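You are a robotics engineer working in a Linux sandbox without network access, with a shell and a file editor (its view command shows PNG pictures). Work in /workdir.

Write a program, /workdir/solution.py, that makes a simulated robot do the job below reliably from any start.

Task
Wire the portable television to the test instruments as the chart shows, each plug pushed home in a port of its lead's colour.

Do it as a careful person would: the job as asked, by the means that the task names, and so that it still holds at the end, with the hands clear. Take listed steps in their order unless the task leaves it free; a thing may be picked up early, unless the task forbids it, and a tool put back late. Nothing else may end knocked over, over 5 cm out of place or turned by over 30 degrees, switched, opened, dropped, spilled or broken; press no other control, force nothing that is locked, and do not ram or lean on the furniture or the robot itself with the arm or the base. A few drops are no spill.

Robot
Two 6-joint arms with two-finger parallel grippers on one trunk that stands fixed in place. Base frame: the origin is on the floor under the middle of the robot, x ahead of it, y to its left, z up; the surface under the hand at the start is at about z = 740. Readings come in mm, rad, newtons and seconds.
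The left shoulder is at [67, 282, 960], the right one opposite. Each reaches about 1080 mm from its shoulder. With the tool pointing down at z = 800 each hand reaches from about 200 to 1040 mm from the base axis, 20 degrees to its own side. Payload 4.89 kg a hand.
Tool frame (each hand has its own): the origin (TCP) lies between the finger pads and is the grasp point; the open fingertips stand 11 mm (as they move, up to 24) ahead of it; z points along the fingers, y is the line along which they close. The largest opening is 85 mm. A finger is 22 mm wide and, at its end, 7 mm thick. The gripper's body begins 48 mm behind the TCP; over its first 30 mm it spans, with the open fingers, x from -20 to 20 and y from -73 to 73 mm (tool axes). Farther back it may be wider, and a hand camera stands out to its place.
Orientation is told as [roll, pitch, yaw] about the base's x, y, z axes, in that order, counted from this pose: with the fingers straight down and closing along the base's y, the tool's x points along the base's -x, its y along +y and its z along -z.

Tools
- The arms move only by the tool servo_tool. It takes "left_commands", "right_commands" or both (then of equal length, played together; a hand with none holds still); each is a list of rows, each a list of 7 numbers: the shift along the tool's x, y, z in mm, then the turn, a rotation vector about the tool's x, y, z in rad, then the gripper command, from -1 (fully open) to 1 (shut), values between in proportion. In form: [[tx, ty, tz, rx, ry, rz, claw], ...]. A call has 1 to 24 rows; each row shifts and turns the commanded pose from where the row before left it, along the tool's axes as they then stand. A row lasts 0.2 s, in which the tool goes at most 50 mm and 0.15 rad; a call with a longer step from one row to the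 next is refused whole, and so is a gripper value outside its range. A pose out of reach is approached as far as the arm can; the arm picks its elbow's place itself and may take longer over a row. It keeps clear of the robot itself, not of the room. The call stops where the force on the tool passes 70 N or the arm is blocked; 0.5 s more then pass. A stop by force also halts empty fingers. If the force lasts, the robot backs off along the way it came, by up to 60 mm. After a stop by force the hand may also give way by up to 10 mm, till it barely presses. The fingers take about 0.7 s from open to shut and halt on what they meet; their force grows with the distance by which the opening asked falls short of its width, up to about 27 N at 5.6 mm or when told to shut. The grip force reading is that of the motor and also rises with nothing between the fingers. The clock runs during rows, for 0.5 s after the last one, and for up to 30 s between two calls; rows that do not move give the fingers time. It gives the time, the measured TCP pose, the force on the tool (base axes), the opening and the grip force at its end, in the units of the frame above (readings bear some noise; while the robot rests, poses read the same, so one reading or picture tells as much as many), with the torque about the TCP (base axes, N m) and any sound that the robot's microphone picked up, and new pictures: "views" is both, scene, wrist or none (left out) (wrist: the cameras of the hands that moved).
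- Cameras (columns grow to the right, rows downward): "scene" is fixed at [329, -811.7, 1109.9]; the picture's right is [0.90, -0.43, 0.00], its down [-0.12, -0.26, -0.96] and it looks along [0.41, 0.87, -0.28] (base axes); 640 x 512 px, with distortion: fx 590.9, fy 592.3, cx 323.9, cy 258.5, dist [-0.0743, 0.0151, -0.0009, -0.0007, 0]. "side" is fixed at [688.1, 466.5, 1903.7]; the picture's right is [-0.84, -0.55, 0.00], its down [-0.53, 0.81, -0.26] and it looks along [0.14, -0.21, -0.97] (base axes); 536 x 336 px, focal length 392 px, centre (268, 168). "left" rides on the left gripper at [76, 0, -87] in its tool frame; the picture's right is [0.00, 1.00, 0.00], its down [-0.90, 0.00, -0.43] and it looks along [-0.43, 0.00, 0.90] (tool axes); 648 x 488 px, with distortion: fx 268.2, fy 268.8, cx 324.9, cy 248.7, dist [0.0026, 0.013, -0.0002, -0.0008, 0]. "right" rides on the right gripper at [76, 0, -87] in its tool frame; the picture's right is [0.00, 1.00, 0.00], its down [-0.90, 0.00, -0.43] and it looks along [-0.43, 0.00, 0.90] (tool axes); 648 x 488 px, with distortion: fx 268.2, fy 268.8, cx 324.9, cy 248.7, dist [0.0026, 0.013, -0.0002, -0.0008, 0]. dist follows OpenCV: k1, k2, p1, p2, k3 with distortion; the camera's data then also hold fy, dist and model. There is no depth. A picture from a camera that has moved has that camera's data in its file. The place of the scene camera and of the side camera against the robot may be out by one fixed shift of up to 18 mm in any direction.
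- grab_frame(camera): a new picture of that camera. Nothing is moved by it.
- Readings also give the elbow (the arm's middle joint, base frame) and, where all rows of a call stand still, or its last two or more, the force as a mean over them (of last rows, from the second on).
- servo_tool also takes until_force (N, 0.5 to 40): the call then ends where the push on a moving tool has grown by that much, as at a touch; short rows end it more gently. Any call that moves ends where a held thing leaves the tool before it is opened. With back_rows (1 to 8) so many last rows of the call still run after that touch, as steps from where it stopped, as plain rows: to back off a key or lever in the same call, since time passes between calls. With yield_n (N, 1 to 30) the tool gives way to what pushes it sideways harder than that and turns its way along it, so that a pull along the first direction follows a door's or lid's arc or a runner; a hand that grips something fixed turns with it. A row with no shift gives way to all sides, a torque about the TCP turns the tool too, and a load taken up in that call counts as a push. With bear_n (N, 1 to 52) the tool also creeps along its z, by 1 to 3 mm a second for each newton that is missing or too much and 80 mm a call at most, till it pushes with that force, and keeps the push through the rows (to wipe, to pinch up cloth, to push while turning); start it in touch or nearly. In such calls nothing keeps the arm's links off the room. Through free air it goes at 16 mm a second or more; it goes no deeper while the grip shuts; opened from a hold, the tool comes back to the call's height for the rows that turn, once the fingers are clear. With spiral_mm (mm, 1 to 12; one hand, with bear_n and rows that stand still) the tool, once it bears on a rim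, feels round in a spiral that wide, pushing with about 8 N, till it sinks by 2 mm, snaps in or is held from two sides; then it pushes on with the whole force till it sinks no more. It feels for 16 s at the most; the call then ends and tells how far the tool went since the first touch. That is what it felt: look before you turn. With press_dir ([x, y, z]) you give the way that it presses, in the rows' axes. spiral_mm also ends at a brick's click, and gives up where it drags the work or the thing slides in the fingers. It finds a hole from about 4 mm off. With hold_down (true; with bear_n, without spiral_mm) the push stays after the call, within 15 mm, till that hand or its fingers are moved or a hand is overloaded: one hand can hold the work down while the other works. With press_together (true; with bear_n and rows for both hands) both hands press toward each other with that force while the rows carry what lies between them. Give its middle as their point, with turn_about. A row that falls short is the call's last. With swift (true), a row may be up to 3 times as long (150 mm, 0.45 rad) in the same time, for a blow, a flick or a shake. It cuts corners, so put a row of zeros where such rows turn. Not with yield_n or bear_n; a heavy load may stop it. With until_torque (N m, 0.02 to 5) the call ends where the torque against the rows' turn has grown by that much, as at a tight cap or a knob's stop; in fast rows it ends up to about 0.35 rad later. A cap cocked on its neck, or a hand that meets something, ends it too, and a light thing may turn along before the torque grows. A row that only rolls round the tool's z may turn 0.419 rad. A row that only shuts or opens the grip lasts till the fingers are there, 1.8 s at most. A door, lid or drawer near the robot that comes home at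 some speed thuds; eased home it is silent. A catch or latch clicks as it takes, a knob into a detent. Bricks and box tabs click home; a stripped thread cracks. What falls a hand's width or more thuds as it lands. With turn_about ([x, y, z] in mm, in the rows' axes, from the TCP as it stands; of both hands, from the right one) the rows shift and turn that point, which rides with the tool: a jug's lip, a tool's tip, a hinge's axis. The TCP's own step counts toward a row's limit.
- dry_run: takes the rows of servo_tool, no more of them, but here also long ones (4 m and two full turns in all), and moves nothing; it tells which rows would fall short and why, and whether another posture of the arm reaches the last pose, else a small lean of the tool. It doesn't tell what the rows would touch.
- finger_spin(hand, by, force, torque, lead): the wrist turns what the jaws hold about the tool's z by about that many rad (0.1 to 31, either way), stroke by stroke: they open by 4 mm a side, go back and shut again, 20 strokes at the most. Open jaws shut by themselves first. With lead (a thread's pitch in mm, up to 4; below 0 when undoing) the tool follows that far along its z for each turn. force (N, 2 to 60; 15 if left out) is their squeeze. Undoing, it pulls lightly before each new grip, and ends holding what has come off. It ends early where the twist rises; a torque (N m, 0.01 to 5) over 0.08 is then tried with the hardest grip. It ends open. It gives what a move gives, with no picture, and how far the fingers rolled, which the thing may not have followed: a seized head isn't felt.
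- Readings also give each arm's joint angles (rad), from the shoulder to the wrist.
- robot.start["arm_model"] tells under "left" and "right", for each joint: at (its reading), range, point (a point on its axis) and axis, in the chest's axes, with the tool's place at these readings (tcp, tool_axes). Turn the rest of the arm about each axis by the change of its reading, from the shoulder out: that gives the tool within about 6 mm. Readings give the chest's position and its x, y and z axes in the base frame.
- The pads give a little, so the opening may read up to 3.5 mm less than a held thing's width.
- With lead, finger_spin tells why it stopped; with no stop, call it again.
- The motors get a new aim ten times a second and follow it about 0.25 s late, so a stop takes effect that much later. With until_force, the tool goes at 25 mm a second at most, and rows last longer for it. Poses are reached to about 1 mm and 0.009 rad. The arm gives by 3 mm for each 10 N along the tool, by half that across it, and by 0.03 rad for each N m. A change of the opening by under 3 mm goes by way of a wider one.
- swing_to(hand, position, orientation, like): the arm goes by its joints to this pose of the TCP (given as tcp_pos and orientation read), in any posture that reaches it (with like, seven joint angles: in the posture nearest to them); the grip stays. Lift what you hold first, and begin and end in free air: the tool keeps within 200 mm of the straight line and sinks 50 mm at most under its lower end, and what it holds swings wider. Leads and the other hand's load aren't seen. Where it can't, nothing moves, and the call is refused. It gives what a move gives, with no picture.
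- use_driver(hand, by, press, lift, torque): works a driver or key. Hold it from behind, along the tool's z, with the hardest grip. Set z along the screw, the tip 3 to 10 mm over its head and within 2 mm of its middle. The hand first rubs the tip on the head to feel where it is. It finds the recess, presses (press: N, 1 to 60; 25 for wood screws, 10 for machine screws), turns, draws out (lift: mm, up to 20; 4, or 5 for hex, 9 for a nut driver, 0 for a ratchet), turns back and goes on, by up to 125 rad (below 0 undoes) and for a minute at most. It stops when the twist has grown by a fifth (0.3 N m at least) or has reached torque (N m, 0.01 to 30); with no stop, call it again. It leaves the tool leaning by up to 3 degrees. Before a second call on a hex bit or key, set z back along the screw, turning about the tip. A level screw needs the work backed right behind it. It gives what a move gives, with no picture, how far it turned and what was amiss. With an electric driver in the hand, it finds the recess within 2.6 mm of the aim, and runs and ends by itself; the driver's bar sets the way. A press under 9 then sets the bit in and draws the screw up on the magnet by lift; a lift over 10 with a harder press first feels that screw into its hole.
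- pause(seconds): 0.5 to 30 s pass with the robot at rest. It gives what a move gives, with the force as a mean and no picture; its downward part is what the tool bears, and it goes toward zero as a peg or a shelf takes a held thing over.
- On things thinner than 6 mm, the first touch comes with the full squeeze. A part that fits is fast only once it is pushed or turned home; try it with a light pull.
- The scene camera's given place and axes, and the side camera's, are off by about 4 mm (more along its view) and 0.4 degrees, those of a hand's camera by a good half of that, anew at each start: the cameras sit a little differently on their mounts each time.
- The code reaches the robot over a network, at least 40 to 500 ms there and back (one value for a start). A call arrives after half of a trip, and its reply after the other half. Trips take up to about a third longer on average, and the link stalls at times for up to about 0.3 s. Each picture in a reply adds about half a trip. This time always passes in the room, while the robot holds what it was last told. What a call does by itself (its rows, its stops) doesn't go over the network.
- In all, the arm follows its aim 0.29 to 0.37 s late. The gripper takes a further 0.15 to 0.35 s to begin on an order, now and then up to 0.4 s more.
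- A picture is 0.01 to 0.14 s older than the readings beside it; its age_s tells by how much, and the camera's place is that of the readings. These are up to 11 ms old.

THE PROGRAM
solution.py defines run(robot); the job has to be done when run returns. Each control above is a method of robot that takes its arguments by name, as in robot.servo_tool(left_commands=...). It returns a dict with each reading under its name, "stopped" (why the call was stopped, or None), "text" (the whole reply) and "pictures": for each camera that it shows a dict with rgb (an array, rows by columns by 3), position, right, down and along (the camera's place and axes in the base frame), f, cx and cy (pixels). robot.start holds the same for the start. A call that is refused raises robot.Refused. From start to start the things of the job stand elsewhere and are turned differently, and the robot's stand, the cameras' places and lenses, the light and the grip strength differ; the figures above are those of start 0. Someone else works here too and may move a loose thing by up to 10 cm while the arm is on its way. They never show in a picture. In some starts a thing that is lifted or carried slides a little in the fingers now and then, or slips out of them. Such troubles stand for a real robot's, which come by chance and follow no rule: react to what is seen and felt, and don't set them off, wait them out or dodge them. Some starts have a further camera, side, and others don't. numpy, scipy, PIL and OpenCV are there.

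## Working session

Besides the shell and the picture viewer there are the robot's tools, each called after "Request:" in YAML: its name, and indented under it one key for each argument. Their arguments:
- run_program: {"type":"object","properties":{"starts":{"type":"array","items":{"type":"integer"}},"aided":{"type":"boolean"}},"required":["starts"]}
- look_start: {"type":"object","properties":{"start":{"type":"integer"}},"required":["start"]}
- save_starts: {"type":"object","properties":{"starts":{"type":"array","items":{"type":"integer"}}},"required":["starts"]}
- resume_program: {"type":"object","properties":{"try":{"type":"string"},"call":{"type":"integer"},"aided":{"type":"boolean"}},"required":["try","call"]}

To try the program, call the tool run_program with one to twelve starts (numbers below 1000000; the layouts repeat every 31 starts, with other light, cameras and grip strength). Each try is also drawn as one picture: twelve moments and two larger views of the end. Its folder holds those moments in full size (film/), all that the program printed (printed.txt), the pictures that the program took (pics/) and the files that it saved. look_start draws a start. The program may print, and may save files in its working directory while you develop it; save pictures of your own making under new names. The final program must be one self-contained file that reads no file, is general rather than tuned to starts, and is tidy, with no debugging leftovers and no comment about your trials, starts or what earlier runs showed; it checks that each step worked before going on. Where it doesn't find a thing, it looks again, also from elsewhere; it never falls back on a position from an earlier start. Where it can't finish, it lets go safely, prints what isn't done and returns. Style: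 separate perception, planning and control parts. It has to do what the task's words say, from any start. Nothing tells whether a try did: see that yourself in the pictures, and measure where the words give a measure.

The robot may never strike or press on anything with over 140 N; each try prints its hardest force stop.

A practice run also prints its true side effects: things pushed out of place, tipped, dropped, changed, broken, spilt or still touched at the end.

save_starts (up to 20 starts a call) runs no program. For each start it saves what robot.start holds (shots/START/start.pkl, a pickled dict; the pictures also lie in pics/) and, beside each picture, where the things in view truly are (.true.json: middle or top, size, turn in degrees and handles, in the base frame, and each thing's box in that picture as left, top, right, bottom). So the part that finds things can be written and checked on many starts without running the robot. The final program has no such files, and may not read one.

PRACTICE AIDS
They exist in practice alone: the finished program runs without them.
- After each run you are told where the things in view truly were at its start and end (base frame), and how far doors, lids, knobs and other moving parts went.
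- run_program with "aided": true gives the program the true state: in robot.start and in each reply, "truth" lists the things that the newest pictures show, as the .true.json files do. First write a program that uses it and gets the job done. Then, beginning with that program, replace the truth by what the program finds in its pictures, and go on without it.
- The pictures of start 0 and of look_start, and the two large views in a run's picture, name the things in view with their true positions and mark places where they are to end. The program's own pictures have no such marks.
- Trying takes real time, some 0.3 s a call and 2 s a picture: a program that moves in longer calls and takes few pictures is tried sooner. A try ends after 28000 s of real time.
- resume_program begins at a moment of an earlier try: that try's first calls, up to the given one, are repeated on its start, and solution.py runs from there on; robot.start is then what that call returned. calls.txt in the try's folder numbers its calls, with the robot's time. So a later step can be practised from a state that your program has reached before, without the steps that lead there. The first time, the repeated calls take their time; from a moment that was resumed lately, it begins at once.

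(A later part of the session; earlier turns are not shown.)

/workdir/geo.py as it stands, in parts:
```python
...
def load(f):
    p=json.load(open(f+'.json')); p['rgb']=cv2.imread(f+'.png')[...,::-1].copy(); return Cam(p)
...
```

Request:
run_program:
  starts: [16,17,18,19,20,21,22,23,24,25]

```text
start 16: the program ran to its end; ended at 1123 s after 348 calls; force stops 0; side effects: none; picture: runs/016_start16/film.png
truly, at the start (base frame, mm): black test lead middle [700.0, 409.0, 743.0]; black plug middle [811.0, 440.0, 746.0], turned -86.0 degrees; black plug middle [814.0, 392.0, 746.0], turned -86.0 degrees; white test lead middle [702.0, 243.0, 743.0]; white plug middle [811.0, 282.0, 746.0], turned -84.0 degrees; white plug middle [815.0, 234.0, 746.0], turned -84.0 degrees; yellow test lead middle [704.0, 104.0, 745.0]; yellow plug middle [806.0, 164.0, 746.0], turned 123.0 degrees; yellow plug middle [805.0, 115.0, 748.0], turned 88.0 degrees; red test lead middle [674.0, 19.0, 743.0]; red plug middle [787.0, 52.0, 746.0], turned -85.0 degrees; red plug middle [790.0, 4.0, 746.0], turned -86.0 degrees; green test lead middle [650.0, -93.0, 743.0]; green plug middle [753.0, -37.0, 746.0], turned -73.0 degrees; green plug middle [767.0, -83.0, 746.0], turned -73.0 degrees; blue test lead middle [711.0, -175.0, 743.0]
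truly, at the end (base frame, mm): black test lead middle [782.0, 296.0, 762.0]; black plug middle [868.0, 437.0, 776.0], turned -84.0 degrees; black plug middle [870.0, 169.0, 776.0], turned -92.0 degrees; white test lead middle [780.0, 259.0, 760.0]; white plug middle [876.0, 357.0, 776.0], turned -90.0 degrees; white plug middle [870.0, 130.0, 776.0], turned -92.0 degrees; yellow test lead middle [790.0, 201.0, 770.0]; yellow plug middle [878.0, 311.0, 776.0], turned 91.0 degrees; yellow plug middle [871.0, 91.0, 776.0], turned 88.0 degrees; red test lead middle [772.0, 168.0, 763.0]; red plug middle [878.0, 267.0, 776.0], turned -90.0 degrees; red plug middle [870.0, 52.0, 776.0], turned -92.0 degrees; green test lead middle [776.0, -104.0, 759.0]; green plug middle [869.0, 13.0, 776.0], turned -91.0 degrees; green plug middle [877.0, -220.0, 776.0], turned -90.0 degrees; blue test lead middle [778.0, -147.0, 757.0]
All leads are plugged in and were seen to be home.

start 17: the program ran to its end; ended at 1106 s after 343 calls; force stops 0; side effects: none; picture: runs/016_start17/film.png
truly, at the start (base frame, mm): black test lead middle [698.0, 236.0, 743.0]; black plug middle [804.0, 279.0, 746.0], turned -80.0 degrees; black plug middle [812.0, 232.0, 746.0], turned -80.0 degrees; white test lead middle [734.0, 136.0, 743.0]; white plug middle [844.0, 172.0, 746.0], turned -84.0 degrees; white plug middle [849.0, 124.0, 746.0], turned -84.0 degrees; yellow test lead middle [705.0, 38.0, 743.0]; yellow plug middle [820.0, 60.0, 746.0], turned -91.0 degrees; yellow plug middle [819.0, 12.0, 746.0], turned -91.0 degrees; red test lead middle [704.0, -58.0, 743.0]; red plug middle [820.0, -42.0, 746.0], turned -94.0 degrees; red plug middle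 [817.0, -90.0, 746.0], turned -94.0 degrees; green test lead middle [677.0, -205.0, 743.0]; green plug middle [788.0, -177.0, 746.0], turned -88.0 degrees; green plug middle [794.0, -225.0, 747.0], turned -92.0 degrees; blue test lead middle [698.0, -248.0, 744.0]
truly, at the end (base frame, mm): black test lead middle [794.0, 196.0, 765.0]; black plug middle [874.0, 345.0, 776.0], turned -87.0 degrees; black plug middle [875.0, 66.0, 776.0], turned -89.0 degrees; white test lead middle [787.0, 147.0, 761.0]; white plug middle [876.0, 257.0, 776.0], turned -90.0 degrees; white plug middle [875.0, 28.0, 776.0], turned -91.0 degrees; yellow test lead middle [779.0, 111.0, 762.0]; yellow plug middle [878.0, 212.0, 776.0], turned -90.0 degrees; yellow plug middle [877.0, -11.0, 776.0], turned -91.0 degrees; red test lead middle [776.0, 60.0, 760.0]; red plug middle [878.0, 167.0, 776.0], turned -90.0 degrees; red plug middle [877.0, -50.0, 776.0], turned -90.0 degrees; green test lead middle [779.0, -205.0, 757.0]; green plug middle [877.0, -89.0, 776.0], turned -90.0 degrees; green plug middle [877.0, -320.0, 776.0], turned -90.0 degrees; blue test lead middle [781.0, -250.0, 759.0]
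All leads are plugged in and were seen to be home.

start 18: the program ran to its end; ended at 1461 s after 409 calls; force stops 0; side effects: none; picture: runs/016_start18/film.png
truly, at the start (base frame, mm): black test lead middle [727.0, 344.0, 743.0]; black plug middle [834.0, 386.0, 746.0], turned -80.0 degrees; black plug middle [842.0, 339.0, 746.0], turned -80.0 degrees; white test lead middle [711.0, 189.0, 743.0]; white plug middle [822.0, 220.0, 746.0], turned -87.0 degrees; white plug middle [825.0, 172.0, 746.0], turned -87.0 degrees; yellow test lead middle [669.0, 99.0, 743.0]; yellow plug middle [784.0, 123.0, 746.0], turned -87.0 degrees; yellow plug middle [782.0, 76.0, 746.0], turned -92.0 degrees; red test lead middle [720.0, 23.0, 743.0]; red plug middle [837.0, 24.0, 746.0], turned -101.0 degrees; red plug middle [828.0, -23.0, 746.0], turned -101.0 degrees; green test lead middle [622.0, -68.0, 742.0]; green plug middle [739.0, -77.0, 746.0], turned -106.0 degrees; green plug middle [726.0, -122.0, 746.0], turned -106.0 degrees; blue test lead middle [692.0, -227.0, 743.0]
truly, at the end (base frame, mm): black test lead middle [788.0, 256.0, 762.0]; black plug middle [866.0, 397.0, 776.0], turned -89.0 degrees; black plug middle [875.0, 117.0, 776.0], turned -91.0 degrees; white test lead middle [779.0, 189.0, 758.0]; white plug middle [875.0, 306.0, 776.0], turned -89.0 degrees; white plug middle [875.0, 78.0, 776.0], turned -91.0 degrees; yellow test lead middle [778.0, 154.0, 757.0]; yellow plug middle [877.0, 261.0, 776.0], turned -89.0 degrees; yellow plug middle [877.0, 39.0, 776.0], turned -91.0 degrees; red test lead middle [776.0, 110.0, 759.0]; red plug middle [878.0, 217.0, 776.0], turned -90.0 degrees; red plug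 middle [877.0, 0.0, 776.0], turned -91.0 degrees; green test lead middle [779.0, -155.0, 758.0]; green plug middle [877.0, -39.0, 776.0], turned -90.0 degrees; green plug middle [877.0, -270.0, 776.0], turned -90.0 degrees; blue test lead middle [782.0, -198.0, 757.0]
All leads are plugged in and were seen to be home.

start 19: the program ran to its end; ended at 1076 s after 338 calls; force stops 0; side effects: none; picture: runs/016_start19/film.png
truly, at the start (base frame, mm): black test lead middle [673.0, 307.0, 743.0]; black plug middle [787.0, 319.0, 746.0], turned -96.0 degrees; black plug middle [782.0, 271.0, 746.0], turned -96.0 degrees; white test lead middle [688.0, 186.0, 743.0]; white plug middle [800.0, 213.0, 746.0], turned -89.0 degrees; white plug middle [801.0, 165.0, 746.0], turned -89.0 degrees; yellow test lead middle [682.0, 47.0, 743.0]; yellow plug middle [796.0, 71.0, 746.0], turned -90.0 degrees; yellow plug middle [796.0, 23.0, 746.0], turned -90.0 degrees; red test lead middle [708.0, -43.0, 743.0]; red plug middle [825.0, -33.0, 746.0], turned -97.0 degrees; red plug middle [819.0, -80.0, 746.0], turned -97.0 degrees; green test lead middle [725.0, -166.0, 743.0]; green plug middle [842.0, -161.0, 746.0], turned -100.0 degrees; green plug middle [834.0, -208.0, 746.0], turned -100.0 degrees; blue test lead middle [691.0, -291.0, 743.0]
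truly, at the end (base frame, mm): black test lead middle [789.0, 202.0, 763.0]; black plug middle [875.0, 337.0, 776.0], turned -89.0 degrees; black plug middle [875.0, 67.0, 776.0], turned -91.0 degrees; white test lead middle [779.0, 142.0, 758.0]; white plug middle [876.0, 257.0, 776.0], turned -90.0 degrees; white plug middle [875.0, 28.0, 776.0], turned -91.0 degrees; yellow test lead middle [778.0, 101.0, 757.0]; yellow plug middle [878.0, 212.0, 776.0], turned -90.0 degrees; yellow plug middle [878.0, -11.0, 776.0], turned -90.0 degrees; red test lead middle [776.0, 60.0, 760.0]; red plug middle [878.0, 167.0, 776.0], turned -90.0 degrees; red plug middle [877.0, -50.0, 776.0], turned -90.0 degrees; green test lead middle [780.0, -209.0, 758.0]; green plug middle [877.0, -89.0, 776.0], turned -90.0 degrees; green plug middle [877.0, -320.0, 776.0], turned -90.0 degrees; blue test lead middle [787.0, -234.0, 763.0]
All leads are plugged in and were seen to be home.

start 20: the program ran to its end; ended at 1183 s after 350 calls; force stops 0; side effects: none; picture: runs/016_start20/film.png
truly, at the start (base frame, mm): black test lead middle [687.0, 391.0, 743.0]; black plug middle [801.0, 404.0, 746.0], turned -95.0 degrees; black plug middle [797.0, 357.0, 746.0], turned -95.0 degrees; white test lead middle [716.0, 219.0, 743.0]; white plug middle [828.0, 249.0, 746.0], turned -87.0 degrees; white plug middle [830.0, 201.0, 746.0], turned -87.0 degrees; yellow test lead middle [689.0, 121.0, 743.0]; yellow plug middle [805.0, 108.0, 746.0], turned -108.0 degrees; yellow plug middle [790.0, 62.0, 746.0], turned -108.0 degrees; red test lead middle [701.0, 19.0, 743.0]; red plug middle [817.0, 13.0, 746.0], turned -105.0 degrees; red plug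 middle [805.0, -34.0, 746.0], turned -105.0 degrees; green test lead middle [650.0, -142.0, 743.0]; green plug middle [760.0, -103.0, 746.0], turned -82.0 degrees; green plug middle [767.0, -150.0, 746.0], turned -82.0 degrees; blue test lead middle [702.0, -216.0, 743.0]
truly, at the end (base frame, mm): black test lead middle [786.0, 253.0, 763.0]; black plug middle [866.0, 391.0, 776.0], turned -90.0 degrees; black plug middle [875.0, 117.0, 776.0], turned -91.0 degrees; white test lead middle [779.0, 192.0, 759.0]; white plug middle [876.0, 307.0, 776.0], turned -90.0 degrees; white plug middle [876.0, 78.0, 776.0], turned -90.0 degrees; yellow test lead middle [778.0, 150.0, 757.0]; yellow plug middle [878.0, 262.0, 776.0], turned -90.0 degrees; yellow plug middle [877.0, 39.0, 776.0], turned -91.0 degrees; red test lead middle [776.0, 110.0, 760.0]; red plug middle [878.0, 217.0, 776.0], turned -90.0 degrees; red plug middle [878.0, 0.0, 776.0], turned -90.0 degrees; green test lead middle [779.0, -154.0, 758.0]; green plug middle [877.0, -39.0, 776.0], turned -90.0 degrees; green plug middle [877.0, -270.0, 776.0], turned -90.0 degrees; blue test lead middle [782.0, -200.0, 758.0]
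All leads are plugged in and were seen to be home.

start 21: the program ran to its end; ended at 1411 s after 414 calls; force stops 0; side effects: none; picture: runs/016_start21/film.png
truly, at the start (base frame, mm): black test lead middle [708.0, 376.0, 743.0]; black plug middle [823.0, 378.0, 746.0], turned -101.0 degrees; black plug middle [813.0, 331.0, 746.0], turned -101.0 degrees; white test lead middle [705.0, 287.0, 743.0]; white plug middle [827.0, 288.0, 746.0], turned -100.0 degrees; white plug middle [805.0, 246.0, 746.0], turned -98.0 degrees; yellow test lead middle [697.0, 222.0, 746.0]; yellow plug middle [808.0, 203.0, 746.0], turned -113.0 degrees; yellow plug middle [799.0, 155.0, 747.0], turned -114.0 degrees; red test lead middle [727.0, 140.0, 743.0]; red plug middle [834.0, 93.0, 746.0], turned -126.0 degrees; red plug middle [806.0, 53.0, 746.0], turned -127.0 degrees; green test lead middle [615.0, -47.0, 741.0]; green plug middle [725.0, -9.0, 746.0], turned -83.0 degrees; green plug middle [731.0, -55.0, 746.0], turned -83.0 degrees; blue test lead middle [715.0, -225.0, 743.0]
truly, at the end (base frame, mm): black test lead middle [785.0, 309.0, 763.0]; black plug middle [872.0, 171.0, 776.0], turned -91.0 degrees; white test lead middle [773.0, 245.0, 757.0]; white plug middle [872.0, 132.0, 776.0], turned -91.0 degrees; yellow test lead middle [771.0, 207.0, 757.0]; yellow plug middle [874.0, 93.0, 776.0], turned -91.0 degrees; red test lead middle [780.0, 168.0, 776.0]; red plug middle [874.0, 54.0, 776.0], turned -91.0 degrees; green test lead middle [778.0, -103.0, 758.0]; green plug middle [874.0, 15.0, 776.0], turned -90.0 degrees; green plug middle [877.0, -220.0, 776.0], turned -90.0 degrees; blue test lead middle [792.0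, -162.0, 760.0]; blue plug middle [874.0, -24.0, 776.0], turned -90.0 degrees; blue plug middle [877.0, -270.0, 776.0], turned -90.0 degrees; orange test lead middle [789.0, -202.0, 765.0]; orange plug middle [873.0, -63.0, 776.0], turned -90.0 degrees
All leads are plugged in and were seen to be home.

start 22: the program ran to its end; ended at 1189 s after 354 calls; force stops 0; side effects: none; picture: runs/016_start22/film.png
truly, at the start (base frame, mm): black test lead middle [723.0, 365.0, 743.0]; black plug middle [828.0, 411.0, 746.0], turned -79.0 degrees; black plug middle [838.0, 364.0, 746.0], turned -79.0 degrees; white test lead middle [702.0, 271.0, 743.0]; white plug middle [817.0, 283.0, 746.0], turned -96.0 degrees; white plug middle [812.0, 235.0, 746.0], turned -96.0 degrees; yellow test lead middle [724.0, 147.0, 743.0]; yellow plug middle [842.0, 139.0, 746.0], turned -104.0 degrees; yellow plug middle [826.0, 94.0, 746.0], turned -109.0 degrees; red test lead middle [688.0, 63.0, 743.0]; red plug middle [803.0, 38.0, 746.0], turned -111.0 degrees; red plug middle [782.0, -6.0, 746.0], turned -116.0 degrees; green test lead middle [617.0, -106.0, 741.0]; green plug middle [740.0, -73.0, 746.0], turned -80.0 degrees; green plug middle [723.0, -134.0, 746.0], turned -92.0 degrees; blue test lead middle [676.0, -238.0, 743.0]
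truly, at the end (base frame, mm): black test lead middle [789.0, 252.0, 764.0]; black plug middle [875.0, 388.0, 776.0], turned -90.0 degrees; black plug middle [875.0, 117.0, 776.0], turned -90.0 degrees; white test lead middle [779.0, 180.0, 759.0]; white plug middle [875.0, 304.0, 776.0], turned -89.0 degrees; white plug middle [876.0, 78.0, 776.0], turned -90.0 degrees; yellow test lead middle [779.0, 150.0, 759.0]; yellow plug middle [877.0, 259.0, 776.0], turned -90.0 degrees; yellow plug middle [877.0, 39.0, 776.0], turned -91.0 degrees; red test lead middle [780.0, 125.0, 762.0]; red plug middle [877.0, 214.0, 776.0], turned -90.0 degrees; red plug middle [877.0, 0.0, 776.0], turned -91.0 degrees; green test lead middle [779.0, -154.0, 759.0]; green plug middle [877.0, -39.0, 776.0], turned -90.0 degrees; green plug middle [877.0, -270.0, 776.0], turned -90.0 degrees; blue test lead middle [782.0, -199.0, 757.0]
All leads are plugged in and were seen to be home.

start 23: the program ran to its end; ended at 1275 s after 386 calls; force stops 0; side effects: none; picture: runs/016_start23/film.png
truly, at the start (base frame, mm): black test lead middle [727.0, 423.0, 743.0]; black plug middle [839.0, 447.0, 746.0], turned -90.0 degrees; black plug middle [839.0, 399.0, 746.0], turned -90.0 degrees; white test lead middle [706.0, 292.0, 743.0]; white plug middle [816.0, 257.0, 746.0], turned -120.0 degrees; white plug middle [792.0, 215.0, 746.0], turned -120.0 degrees; yellow test lead middle [721.0, 85.0, 743.0]; yellow plug middle [808.0, 158.0, 746.0], turned -67.0 degrees; yellow plug middle [838.0, 117.0, 746.0], turned -61.0 degrees; red test lead middle [705.0, 54.0, 744.0]; red plug middle [821.0, 71.0, 747.0], turned -89.0 degrees; red plug middle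 [817.0, 23.0, 746.0], turned -95.0 degrees; green test lead middle [594.0, -74.0, 738.0]; green plug middle [716.0, -81.0, 746.0], turned -97.0 degrees; green plug middle [692.0, -124.0, 746.0], turned -107.0 degrees; blue test lead middle [623.0, -194.0, 742.0]
truly, at the end (base frame, mm): black test lead middle [787.0, 250.0, 766.0]; black plug middle [872.0, 390.0, 776.0], turned -88.0 degrees; black plug middle [871.0, 112.0, 776.0], turned -90.0 degrees; white test lead middle [779.0, 182.0, 759.0]; white plug middle [876.0, 307.0, 776.0], turned -89.0 degrees; white plug middle [871.0, 74.0, 776.0], turned -91.0 degrees; yellow test lead middle [780.0, 150.0, 759.0]; yellow plug middle [877.0, 261.0, 776.0], turned -89.0 degrees; yellow plug middle [874.0, 34.0, 776.0], turned -90.0 degrees; red test lead middle [780.0, 122.0, 762.0]; red plug middle [878.0, 217.0, 776.0], turned -90.0 degrees; red plug middle [875.0, -5.0, 776.0], turned -90.0 degrees; green test lead middle [777.0, -158.0, 759.0]; green plug middle [875.0, -44.0, 776.0], turned -89.0 degrees; green plug middle [877.0, -270.0, 776.0], turned -90.0 degrees; blue test lead middle [780.0, -201.0, 757.0]
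All leads are plugged in and were seen to be home.

start 24: the program ran to its end; ended at 1352 s after 363 calls; force stops 0; side effects: none; picture: runs/016_start24/film.png
truly, at the start (base frame, mm): black test lead middle [699.0, 358.0, 743.0]; black plug middle [811.0, 330.0, 746.0], turned -116.0 degrees; black plug middle [789.0, 287.0, 746.0], turned -116.0 degrees; white test lead middle [688.0, 224.0, 743.0]; white plug middle [803.0, 232.0, 746.0], turned -98.0 degrees; white plug middle [796.0, 184.0, 746.0], turned -98.0 degrees; yellow test lead middle [674.0, 85.0, 743.0]; yellow plug middle [779.0, 137.0, 746.0], turned -75.0 degrees; yellow plug middle [791.0, 91.0, 746.0], turned -75.0 degrees; red test lead middle [665.0, -26.0, 743.0]; red plug middle [776.0, 12.0, 746.0], turned -83.0 degrees; red plug middle [781.0, -36.0, 746.0], turned -83.0 degrees; green test lead middle [691.0, -187.0, 745.0]; green plug middle [780.0, -112.0, 747.0], turned -63.0 degrees; green plug middle [805.0, -154.0, 747.0], turned -61.0 degrees; blue test lead middle [717.0, -193.0, 743.0]
truly, at the end (base frame, mm): black test lead middle [815.0, 255.0, 773.0]; black plug middle [875.0, 117.0, 776.0], turned -91.0 degrees; black plug middle [872.0, 394.0, 776.0], turned -88.0 degrees; white test lead middle [773.0, 184.0, 757.0]; white plug middle [865.0, 301.0, 776.0], turned -88.0 degrees; white plug middle [875.0, 78.0, 776.0], turned -90.0 degrees; yellow test lead middle [777.0, 163.0, 760.0]; yellow plug middle [869.0, 257.0, 776.0], turned -89.0 degrees; yellow plug middle [877.0, 39.0, 776.0], turned -91.0 degrees; red test lead middle [771.0, 105.0, 759.0]; red plug middle [870.0, 212.0, 776.0], turned -88.0 degrees; red plug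 middle [877.0, 0.0, 776.0], turned -91.0 degrees; green test lead middle [779.0, -154.0, 758.0]; green plug middle [877.0, -39.0, 776.0], turned -89.0 degrees; green plug middle [878.0, -270.0, 776.0], turned -90.0 degrees; blue test lead middle [782.0, -199.0, 758.0]
All leads are plugged in and were seen to be home.

start 25: the program ran to its end; ended at 1362 s after 381 calls; force stops 0; side effects: none; picture: runs/016_start25/film.png
truly, at the start (base frame, mm): black test lead middle [717.0, 320.0, 743.0]; black plug middle [794.0, 405.0, 746.0], turned -56.0 degrees; black plug middle [823.0, 367.0, 746.0], turned -54.0 degrees; white test lead middle [707.0, 265.0, 745.0]; white plug middle [823.0, 268.0, 746.0], turned -97.0 degrees; white plug middle [813.0, 224.0, 746.0], turned -99.0 degrees; yellow test lead middle [719.0, 140.0, 743.0]; yellow plug middle [835.0, 152.0, 746.0], turned -95.0 degrees; yellow plug middle [830.0, 105.0, 746.0], turned -95.0 degrees; red test lead middle [628.0, 44.0, 742.0]; red plug middle [736.0, 93.0, 747.0], turned -77.0 degrees; red plug middle [741.0, 49.0, 747.0], turned -75.0 degrees; green test lead middle [722.0, 45.0, 743.0]; green plug middle [838.0, 38.0, 746.0], turned -105.0 degrees; green plug middle [826.0, -10.0, 746.0], turned -108.0 degrees; blue test lead middle [642.0, -234.0, 742.0]
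truly, at the end (base frame, mm): black test lead middle [788.0, 309.0, 760.0]; black plug middle [869.0, 446.0, 776.0], turned -86.0 degrees; black plug middle [875.0, 168.0, 776.0], turned -93.0 degrees; white test lead middle [779.0, 236.0, 757.0]; white plug middle [875.0, 356.0, 776.0], turned -86.0 degrees; white plug middle [875.0, 128.0, 776.0], turned -89.0 degrees; yellow test lead middle [778.0, 199.0, 758.0]; yellow plug middle [878.0, 312.0, 776.0], turned -90.0 degrees; yellow plug middle [877.0, 89.0, 776.0], turned -91.0 degrees; red test lead middle [776.0, 163.0, 760.0]; red plug middle [878.0, 267.0, 776.0], turned -90.0 degrees; red plug middle [877.0, 50.0, 776.0], turned -91.0 degrees; green test lead middle [779.0, -104.0, 758.0]; green plug middle [878.0, 11.0, 776.0], turned -90.0 degrees; green plug middle [878.0, -220.0, 776.0], turned -90.0 degrees; blue test lead middle [783.0, -156.0, 758.0]
All leads are plugged in and were seen to be home.
```

```bash
cd /workdir; md5sum solution.py keep_final1.py; ls runs/016_start16 runs/016_start16/film; ls runs/016_start16/pics | tail -6; head -5 runs/016_start16/calls.txt; cat runs/016_start16/printed.txt; for d in runs/016_*; do echo $d $(awk '{$1="";$2="";$3="";print}' $d/calls.txt | sort | uniq -c | tr -s ' \n' ' ' | cut -c1-200); done
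cat > endpics.py <<'E'
# the pictures of the last inspection (both hands), cropped to the port row
import sys,glob,json,os,cv2,numpy as np
rows=[]
for d in sys.argv[1:]:
    fs=sorted((f[:-5] for f in glob.glob(f'runs/{d}/pics/*.json') if not os.path.basename(f).startswith('000')),key=lambda f:int(os.path.basename(f).split('_')[0]))
    last=[(json.load(open(f+'.json'))['position'][1],f) for f in fs[-11:]]
    ys=[y for y,_ in last]; mid=(max(ys)+min(ys))/2
    ims=[]
    for want in (mid-290,mid-20,mid+250):
        y,f=min(last,key=lambda t:abs(t[0]-want)); im=cv2.imread(f+'.png')
        im=np.clip(im*(125/np.median(im[:260])),0,255).astype(np.uint8)[90:310,40:610].copy()
        cv2.putText(im,f"{d.split('start')[1]} y{y:.0f} #{os.path.basename(f).split('_')[0]}/{len(fs)}",(4,16),0,0.55,(0,255,255),2); ims.append(im)
    rows.append(np.hstack(ims))
cv2.imwrite('v/end.png',np.vstack(rows))
E
python3 endpics.py 016_start16 016_start17 016_start18 016_start19 016_start20 && cp v/end.png v/end1.png; python3 endpics.py 016_start21 016_start22 016_start23 016_start24 016_start25 && cp v/end.png v/end2.png
```

```text
42b249a3eb7668c57eeb634d8dd036bd  solution.py
42b249a3eb7668c57eeb634d8dd036bd  keep_final1.py
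runs/016_start16:
calls.txt
film
film.png
pics
printed.txt
solution.py

runs/016_start16/film:
00_0s.png
01_37s.png
02_97s.png
03_135s.png
04_193s.png
05_271s.png
06_343s.png
07_478s.png
08_669s.png
09_836s.png
10_982s.png
11_1123s.png
400_left.json
400_left.png
401_left.json
401_left.png
402_left.json
402_left.png
1 1.5 s servo_tool
2 4.2 s servo_tool
3 5.8 s servo_tool
4 7.5 s servo_tool
5 11.4 s servo_tool
All leads are plugged in and were seen to be home.
runs/016_start16 348 servo_tool
runs/016_start17 343 servo_tool
runs/016_start18 409 servo_tool
runs/016_start19 338 servo_tool
runs/016_start20 350 servo_tool
runs/016_start21 414 servo_tool
runs/016_start22 354 servo_tool
runs/016_start23 386 servo_tool
runs/016_start24 363 servo_tool
runs/016_start25 381 servo_tool
```

View /workdir/v/end1.png

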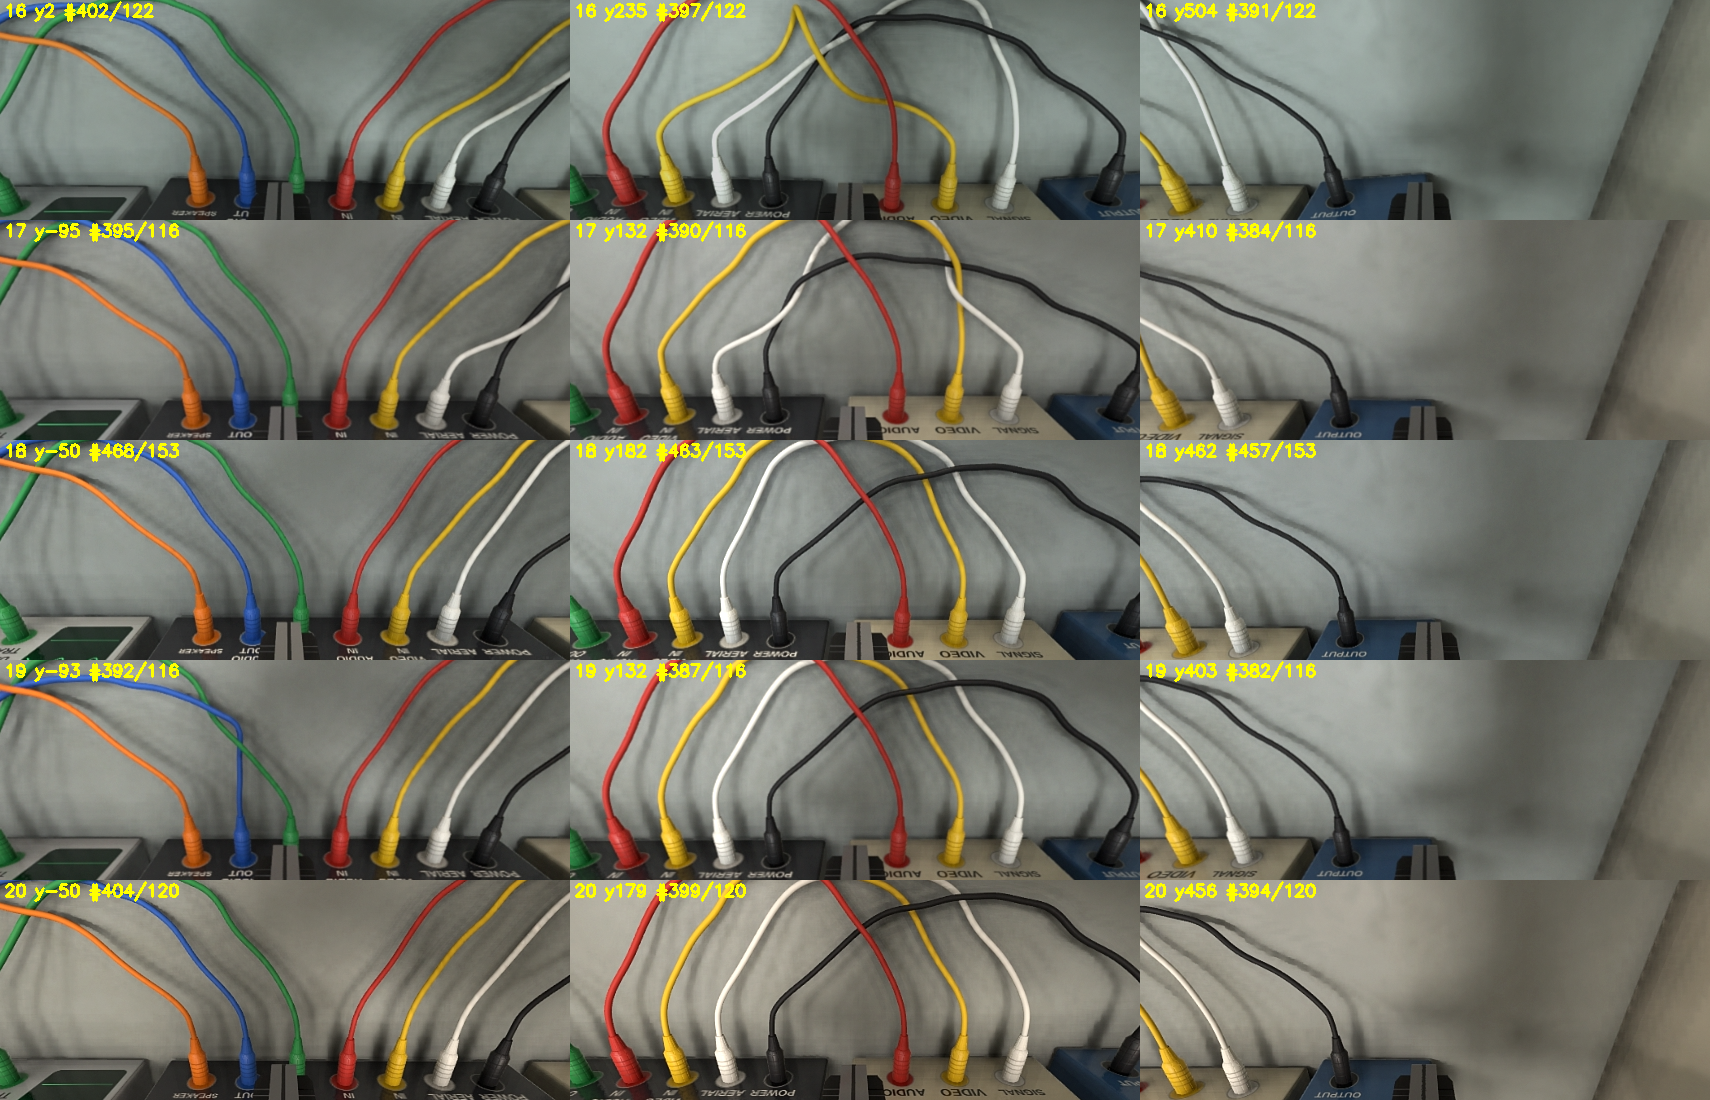

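View /workdir/v/end2.png

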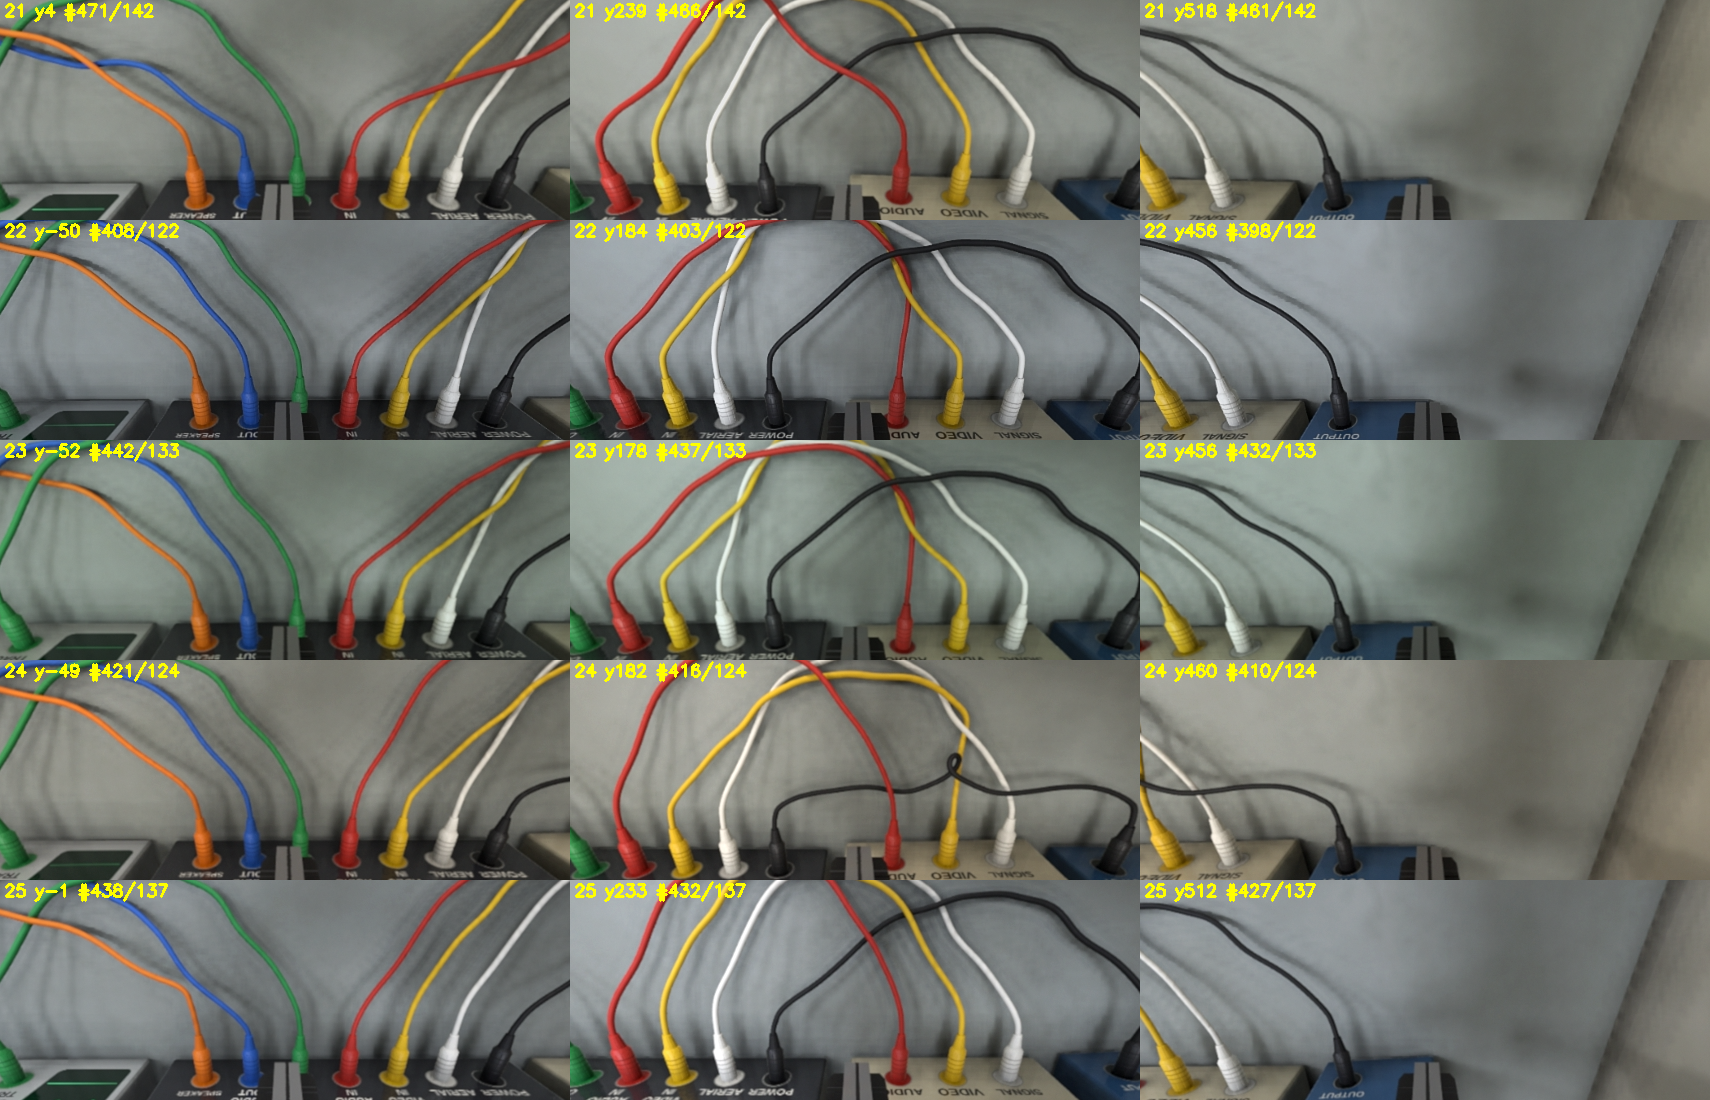

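Request:
run_program:
  starts: [26,27,28,29,30]

```text
start 26: the program ran to its end; ended at 1316 s after 369 calls; force stops 0; side effects: none; picture: runs/017_start26/film.png
truly, at the start (base frame, mm): black test lead middle [731.0, 491.0, 743.0]; black plug middle [827.0, 554.0, 746.0], turned -69.0 degrees; black plug middle [845.0, 509.0, 746.0], turned -69.0 degrees; white test lead middle [700.0, 365.0, 743.0]; white plug middle [814.0, 352.0, 746.0], turned -108.0 degrees; white plug middle [799.0, 307.0, 746.0], turned -108.0 degrees; yellow test lead middle [692.0, 231.0, 745.0]; yellow plug middle [792.0, 237.0, 748.0], turned 102.0 degrees; yellow plug middle [803.0, 190.0, 746.0], turned 68.0 degrees; red test lead middle [659.0, 97.0, 743.0]; red plug middle [775.0, 104.0, 746.0], turned -97.0 degrees; red plug middle [770.0, 58.0, 746.0], turned -101.0 degrees; green test lead middle [676.0, 13.0, 743.0]; green plug middle [793.0, 19.0, 746.0], turned -99.0 degrees; green plug middle [785.0, -28.0, 746.0], turned -99.0 degrees; blue test lead middle [669.0, -114.0, 743.0]
truly, at the end (base frame, mm): black test lead middle [790.0, 352.0, 763.0]; black plug middle [875.0, 488.0, 776.0], turned -90.0 degrees; black plug middle [875.0, 217.0, 776.0], turned -91.0 degrees; white test lead middle [779.0, 295.0, 758.0]; white plug middle [876.0, 407.0, 776.0], turned -90.0 degrees; white plug middle [876.0, 178.0, 776.0], turned -91.0 degrees; yellow test lead middle [787.0, 248.0, 768.0]; yellow plug middle [878.0, 362.0, 776.0], turned 90.0 degrees; yellow plug middle [878.0, 139.0, 776.0], turned 89.0 degrees; red test lead middle [776.0, 210.0, 760.0]; red plug middle [878.0, 317.0, 776.0], turned -90.0 degrees; red plug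 middle [878.0, 100.0, 776.0], turned -90.0 degrees; green test lead middle [779.0, -54.0, 757.0]; green plug middle [878.0, 61.0, 776.0], turned -90.0 degrees; green plug middle [877.0, -170.0, 776.0], turned -90.0 degrees; blue test lead middle [782.0, -99.0, 759.0]
All leads are plugged in and were seen to be home.

start 27: the program ran to its end; ended at 1284 s after 387 calls; force stops 0; side effects: none; picture: runs/017_start27/film.png
truly, at the start (base frame, mm): black test lead middle [716.0, 425.0, 744.0]; black plug middle [837.0, 431.0, 746.0], turned -98.0 degrees; black plug middle [816.0, 384.0, 746.0], turned -98.0 degrees; white test lead middle [696.0, 356.0, 744.0]; white plug middle [808.0, 343.0, 746.0], turned -110.0 degrees; white plug middle [798.0, 294.0, 746.0], turned -110.0 degrees; yellow test lead middle [676.0, 203.0, 743.0]; yellow plug middle [793.0, 215.0, 746.0], turned -96.0 degrees; yellow plug middle [788.0, 168.0, 746.0], turned -96.0 degrees; red test lead middle [685.0, 91.0, 743.0]; red plug middle [802.0, 85.0, 746.0], turned -105.0 degrees; red plug middle [790.0, 39.0, 746.0], turned -105.0 degrees; green test lead middle [656.0, -114.0, 743.0]; green plug middle [747.0, -40.0, 746.0], turned -63.0 degrees; green plug middle [769.0, -83.0, 746.0], turned -63.0 degrees; blue test lead middle [674.0, -233.0, 743.0]
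truly, at the end (base frame, mm): black test lead middle [785.0, 302.0, 761.0]; black plug middle [875.0, 438.0, 776.0], turned -90.0 degrees; black plug middle [863.0, 165.0, 776.0], turned -91.0 degrees; white test lead middle [781.0, 232.0, 759.0]; white plug middle [875.0, 358.0, 776.0], turned -93.0 degrees; white plug middle [863.0, 126.0, 776.0], turned -90.0 degrees; yellow test lead middle [774.0, 208.0, 757.0]; yellow plug middle [877.0, 312.0, 776.0], turned -90.0 degrees; yellow plug middle [865.0, 87.0, 776.0], turned -91.0 degrees; red test lead middle [770.0, 162.0, 761.0]; red plug middle [878.0, 267.0, 776.0], turned -90.0 degrees; red plug middle [865.0, 48.0, 776.0], turned -91.0 degrees; green test lead middle [773.0, -108.0, 757.0]; green plug middle [865.0, 9.0, 776.0], turned -90.0 degrees; green plug middle [878.0, -220.0, 776.0], turned -90.0 degrees; blue test lead middle [775.0, -153.0, 759.0]
All leads are plugged in and were seen to be home.

start 28: the program ran to its end; ended at 1252 s after 337 calls; force stops 0; side effects: none; picture: runs/017_start28/film.png
truly, at the start (base frame, mm): black test lead middle [726.0, 312.0, 743.0]; black plug middle [830.0, 362.0, 746.0], turned -76.0 degrees; black plug middle [841.0, 315.0, 746.0], turned -76.0 degrees; white test lead middle [695.0, 162.0, 743.0]; white plug middle [749.0, 249.0, 746.0], turned -54.0 degrees; white plug middle [827.0, 198.0, 746.0], turned -71.0 degrees; yellow test lead middle [699.0, 147.0, 746.0]; yellow plug middle [817.0, 157.0, 747.0], turned -95.0 degrees; yellow plug middle [810.0, 113.0, 746.0], turned -97.0 degrees; red test lead middle [654.0, -35.0, 743.0]; red plug middle [736.0, 48.0, 746.0], turned -57.0 degrees; red plug middle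 [762.0, 9.0, 746.0], turned -57.0 degrees; green test lead middle [718.0, -8.0, 747.0]; green plug middle [829.0, 17.0, 747.0], turned -85.0 degrees; green plug middle [833.0, -31.0, 746.0], turned -85.0 degrees; blue test lead middle [698.0, -198.0, 743.0]
truly, at the end (base frame, mm): black test lead middle [814.0, 255.0, 774.0]; black plug middle [875.0, 117.0, 776.0], turned -91.0 degrees; black plug middle [871.0, 396.0, 776.0], turned -86.0 degrees; white test lead middle [779.0, 190.0, 757.0]; white plug middle [876.0, 307.0, 776.0], turned -90.0 degrees; white plug middle [876.0, 78.0, 776.0], turned -90.0 degrees; yellow test lead middle [777.0, 149.0, 759.0]; yellow plug middle [878.0, 261.0, 776.0], turned -89.0 degrees; yellow plug middle [878.0, 39.0, 776.0], turned -90.0 degrees; red test lead middle [777.0, 109.0, 758.0]; red plug middle [878.0, 217.0, 776.0], turned -90.0 degrees; red plug middle [877.0, 0.0, 776.0], turned -90.0 degrees; green test lead middle [780.0, -152.0, 760.0]; green plug middle [877.0, -39.0, 776.0], turned -90.0 degrees; green plug middle [877.0, -270.0, 776.0], turned -90.0 degrees; blue test lead middle [782.0, -198.0, 757.0]
All leads are plugged in and were seen to be home.

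start 29: the program ran to its end; ended at 1136 s after 356 calls; force stops 0; side effects: none; picture: runs/017_start29/film.png
truly, at the start (base frame, mm): black test lead middle [710.0, 399.0, 743.0]; black plug middle [825.0, 396.0, 746.0], turned -104.0 degrees; black plug middle [814.0, 349.0, 746.0], turned -104.0 degrees; white test lead middle [674.0, 244.0, 743.0]; white plug middle [790.0, 242.0, 746.0], turned -103.0 degrees; white plug middle [779.0, 195.0, 746.0], turned -103.0 degrees; yellow test lead middle [676.0, 118.0, 743.0]; yellow plug middle [788.0, 153.0, 746.0], turned -84.0 degrees; yellow plug middle [793.0, 106.0, 746.0], turned -84.0 degrees; red test lead middle [690.0, -30.0, 743.0]; red plug middle [780.0, 46.0, 746.0], turned -62.0 degrees; red plug middle [802.0, 4.0, 746.0], turned -62.0 degrees; green test lead middle [643.0, -140.0, 744.0]; green plug middle [757.0, -104.0, 747.0], turned -84.0 degrees; green plug middle [756.0, -153.0, 746.0], turned -84.0 degrees; blue test lead middle [717.0, -150.0, 743.0]
truly, at the end (base frame, mm): black test lead middle [789.0, 253.0, 765.0]; black plug middle [875.0, 389.0, 776.0], turned -90.0 degrees; black plug middle [875.0, 117.0, 776.0], turned -91.0 degrees; white test lead middle [786.0, 173.0, 762.0]; white plug middle [875.0, 306.0, 776.0], turned -88.0 degrees; white plug middle [876.0, 78.0, 776.0], turned -90.0 degrees; yellow test lead middle [780.0, 146.0, 759.0]; yellow plug middle [878.0, 261.0, 776.0], turned -89.0 degrees; yellow plug middle [878.0, 39.0, 776.0], turned -91.0 degrees; red test lead middle [778.0, 121.0, 761.0]; red plug middle [878.0, 217.0, 776.0], turned -90.0 degrees; red plug middle [877.0, 0.0, 776.0], turned -91.0 degrees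; green test lead middle [779.0, -156.0, 757.0]; green plug middle [877.0, -40.0, 776.0], turned -89.0 degrees; green plug middle [877.0, -270.0, 776.0], turned -90.0 degrees; blue test lead middle [782.0, -198.0, 759.0]
All leads are plugged in and were seen to be home.

start 30: the program ran to its end; ended at 1634 s after 463 calls; force stops 0; side effects: none; picture: runs/017_start30/film.png
truly, at the start (base frame, mm): black test lead middle [708.0, 401.0, 743.0]; black plug middle [822.0, 414.0, 746.0], turned -96.0 degrees; black plug middle [818.0, 366.0, 746.0], turned -96.0 degrees; white test lead middle [697.0, 252.0, 743.0]; white plug middle [811.0, 265.0, 746.0], turned -96.0 degrees; white plug middle [807.0, 217.0, 746.0], turned -96.0 degrees; yellow test lead middle [707.0, 96.0, 743.0]; yellow plug middle [803.0, 151.0, 746.0], turned -62.0 degrees; yellow plug middle [826.0, 108.0, 746.0], turned -62.0 degrees; red test lead middle [651.0, 17.0, 743.0]; red plug middle [758.0, 65.0, 746.0], turned -78.0 degrees; red plug middle [768.0, 18.0, 746.0], turned -78.0 degrees; green test lead middle [719.0, -167.0, 743.0]; green plug middle [827.0, -123.0, 746.0], turned -80.0 degrees; green plug middle [836.0, -171.0, 746.0], turned -80.0 degrees; blue test lead middle [658.0, -191.0, 744.0]
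truly, at the end (base frame, mm): black test lead middle [785.0, 257.0, 763.0]; black plug middle [865.0, 398.0, 776.0], turned -85.0 degrees; black plug middle [875.0, 122.0, 776.0], turned -92.0 degrees; white test lead middle [777.0, 195.0, 757.0]; white plug middle [875.0, 306.0, 775.0], turned -89.0 degrees; white plug middle [875.0, 82.0, 776.0], turned -92.0 degrees; yellow test lead middle [780.0, 147.0, 759.0]; yellow plug middle [878.0, 261.0, 776.0], turned -89.0 degrees; yellow plug middle [876.0, 43.0, 776.0], turned -92.0 degrees; red test lead middle [777.0, 123.0, 758.0]; red plug middle [878.0, 217.0, 776.0], turned -90.0 degrees; red plug middle [875.0, 4.0, 776.0], turned -92.0 degrees; green test lead middle [779.0, -154.0, 757.0]; green plug middle [874.0, -35.0, 776.0], turned -91.0 degrees; green plug middle [877.0, -270.0, 776.0], turned -91.0 degrees; blue test lead middle [782.0, -197.0, 757.0]
All leads are plugged in and were seen to be home.
```

```bash
cd /workdir && cat > endpics2.py <<'E'
# the last picture that shows the scope and the speaker, for each try
import sys,glob,json,os,cv2,numpy as np
ims=[]
for d in sys.argv[1:]:
    fs=sorted((f[:-5] for f in glob.glob(f'runs/{d}/pics/*.json') if not os.path.basename(f).startswith('000')),key=lambda f:int(os.path.basename(f).split('_')[0]))
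    last=[(json.load(open(f+'.json'))['position'][1],f) for f in fs[-15:]]
    lo=min(y for y,_ in last)
    y,f=min(last[::-1],key=lambda t:round(abs(t[0]-lo-115)/15)); im=cv2.imread(f+'.png')
    im=np.clip(im*(125/np.median(im[:260])),0,255).astype(np.uint8)[90:320,40:610].copy()
    cv2.putText(im,f"{d.split('start')[1]} y{y:.0f} {len(fs)-fs.index(f)} from end",(4,16),0,0.55,(0,255,255),2); ims.append(im)
while len(ims)%3: ims.append(np.zeros_like(ims[0]))
cv2.imwrite('v/end3.png',np.vstack([np.hstack(ims[k:k+3]) for k in range(0,len(ims),3)]))
E
python3 endpics2.py $(ls runs | grep -E "^01[67]_")
```

```text
(no output)
```

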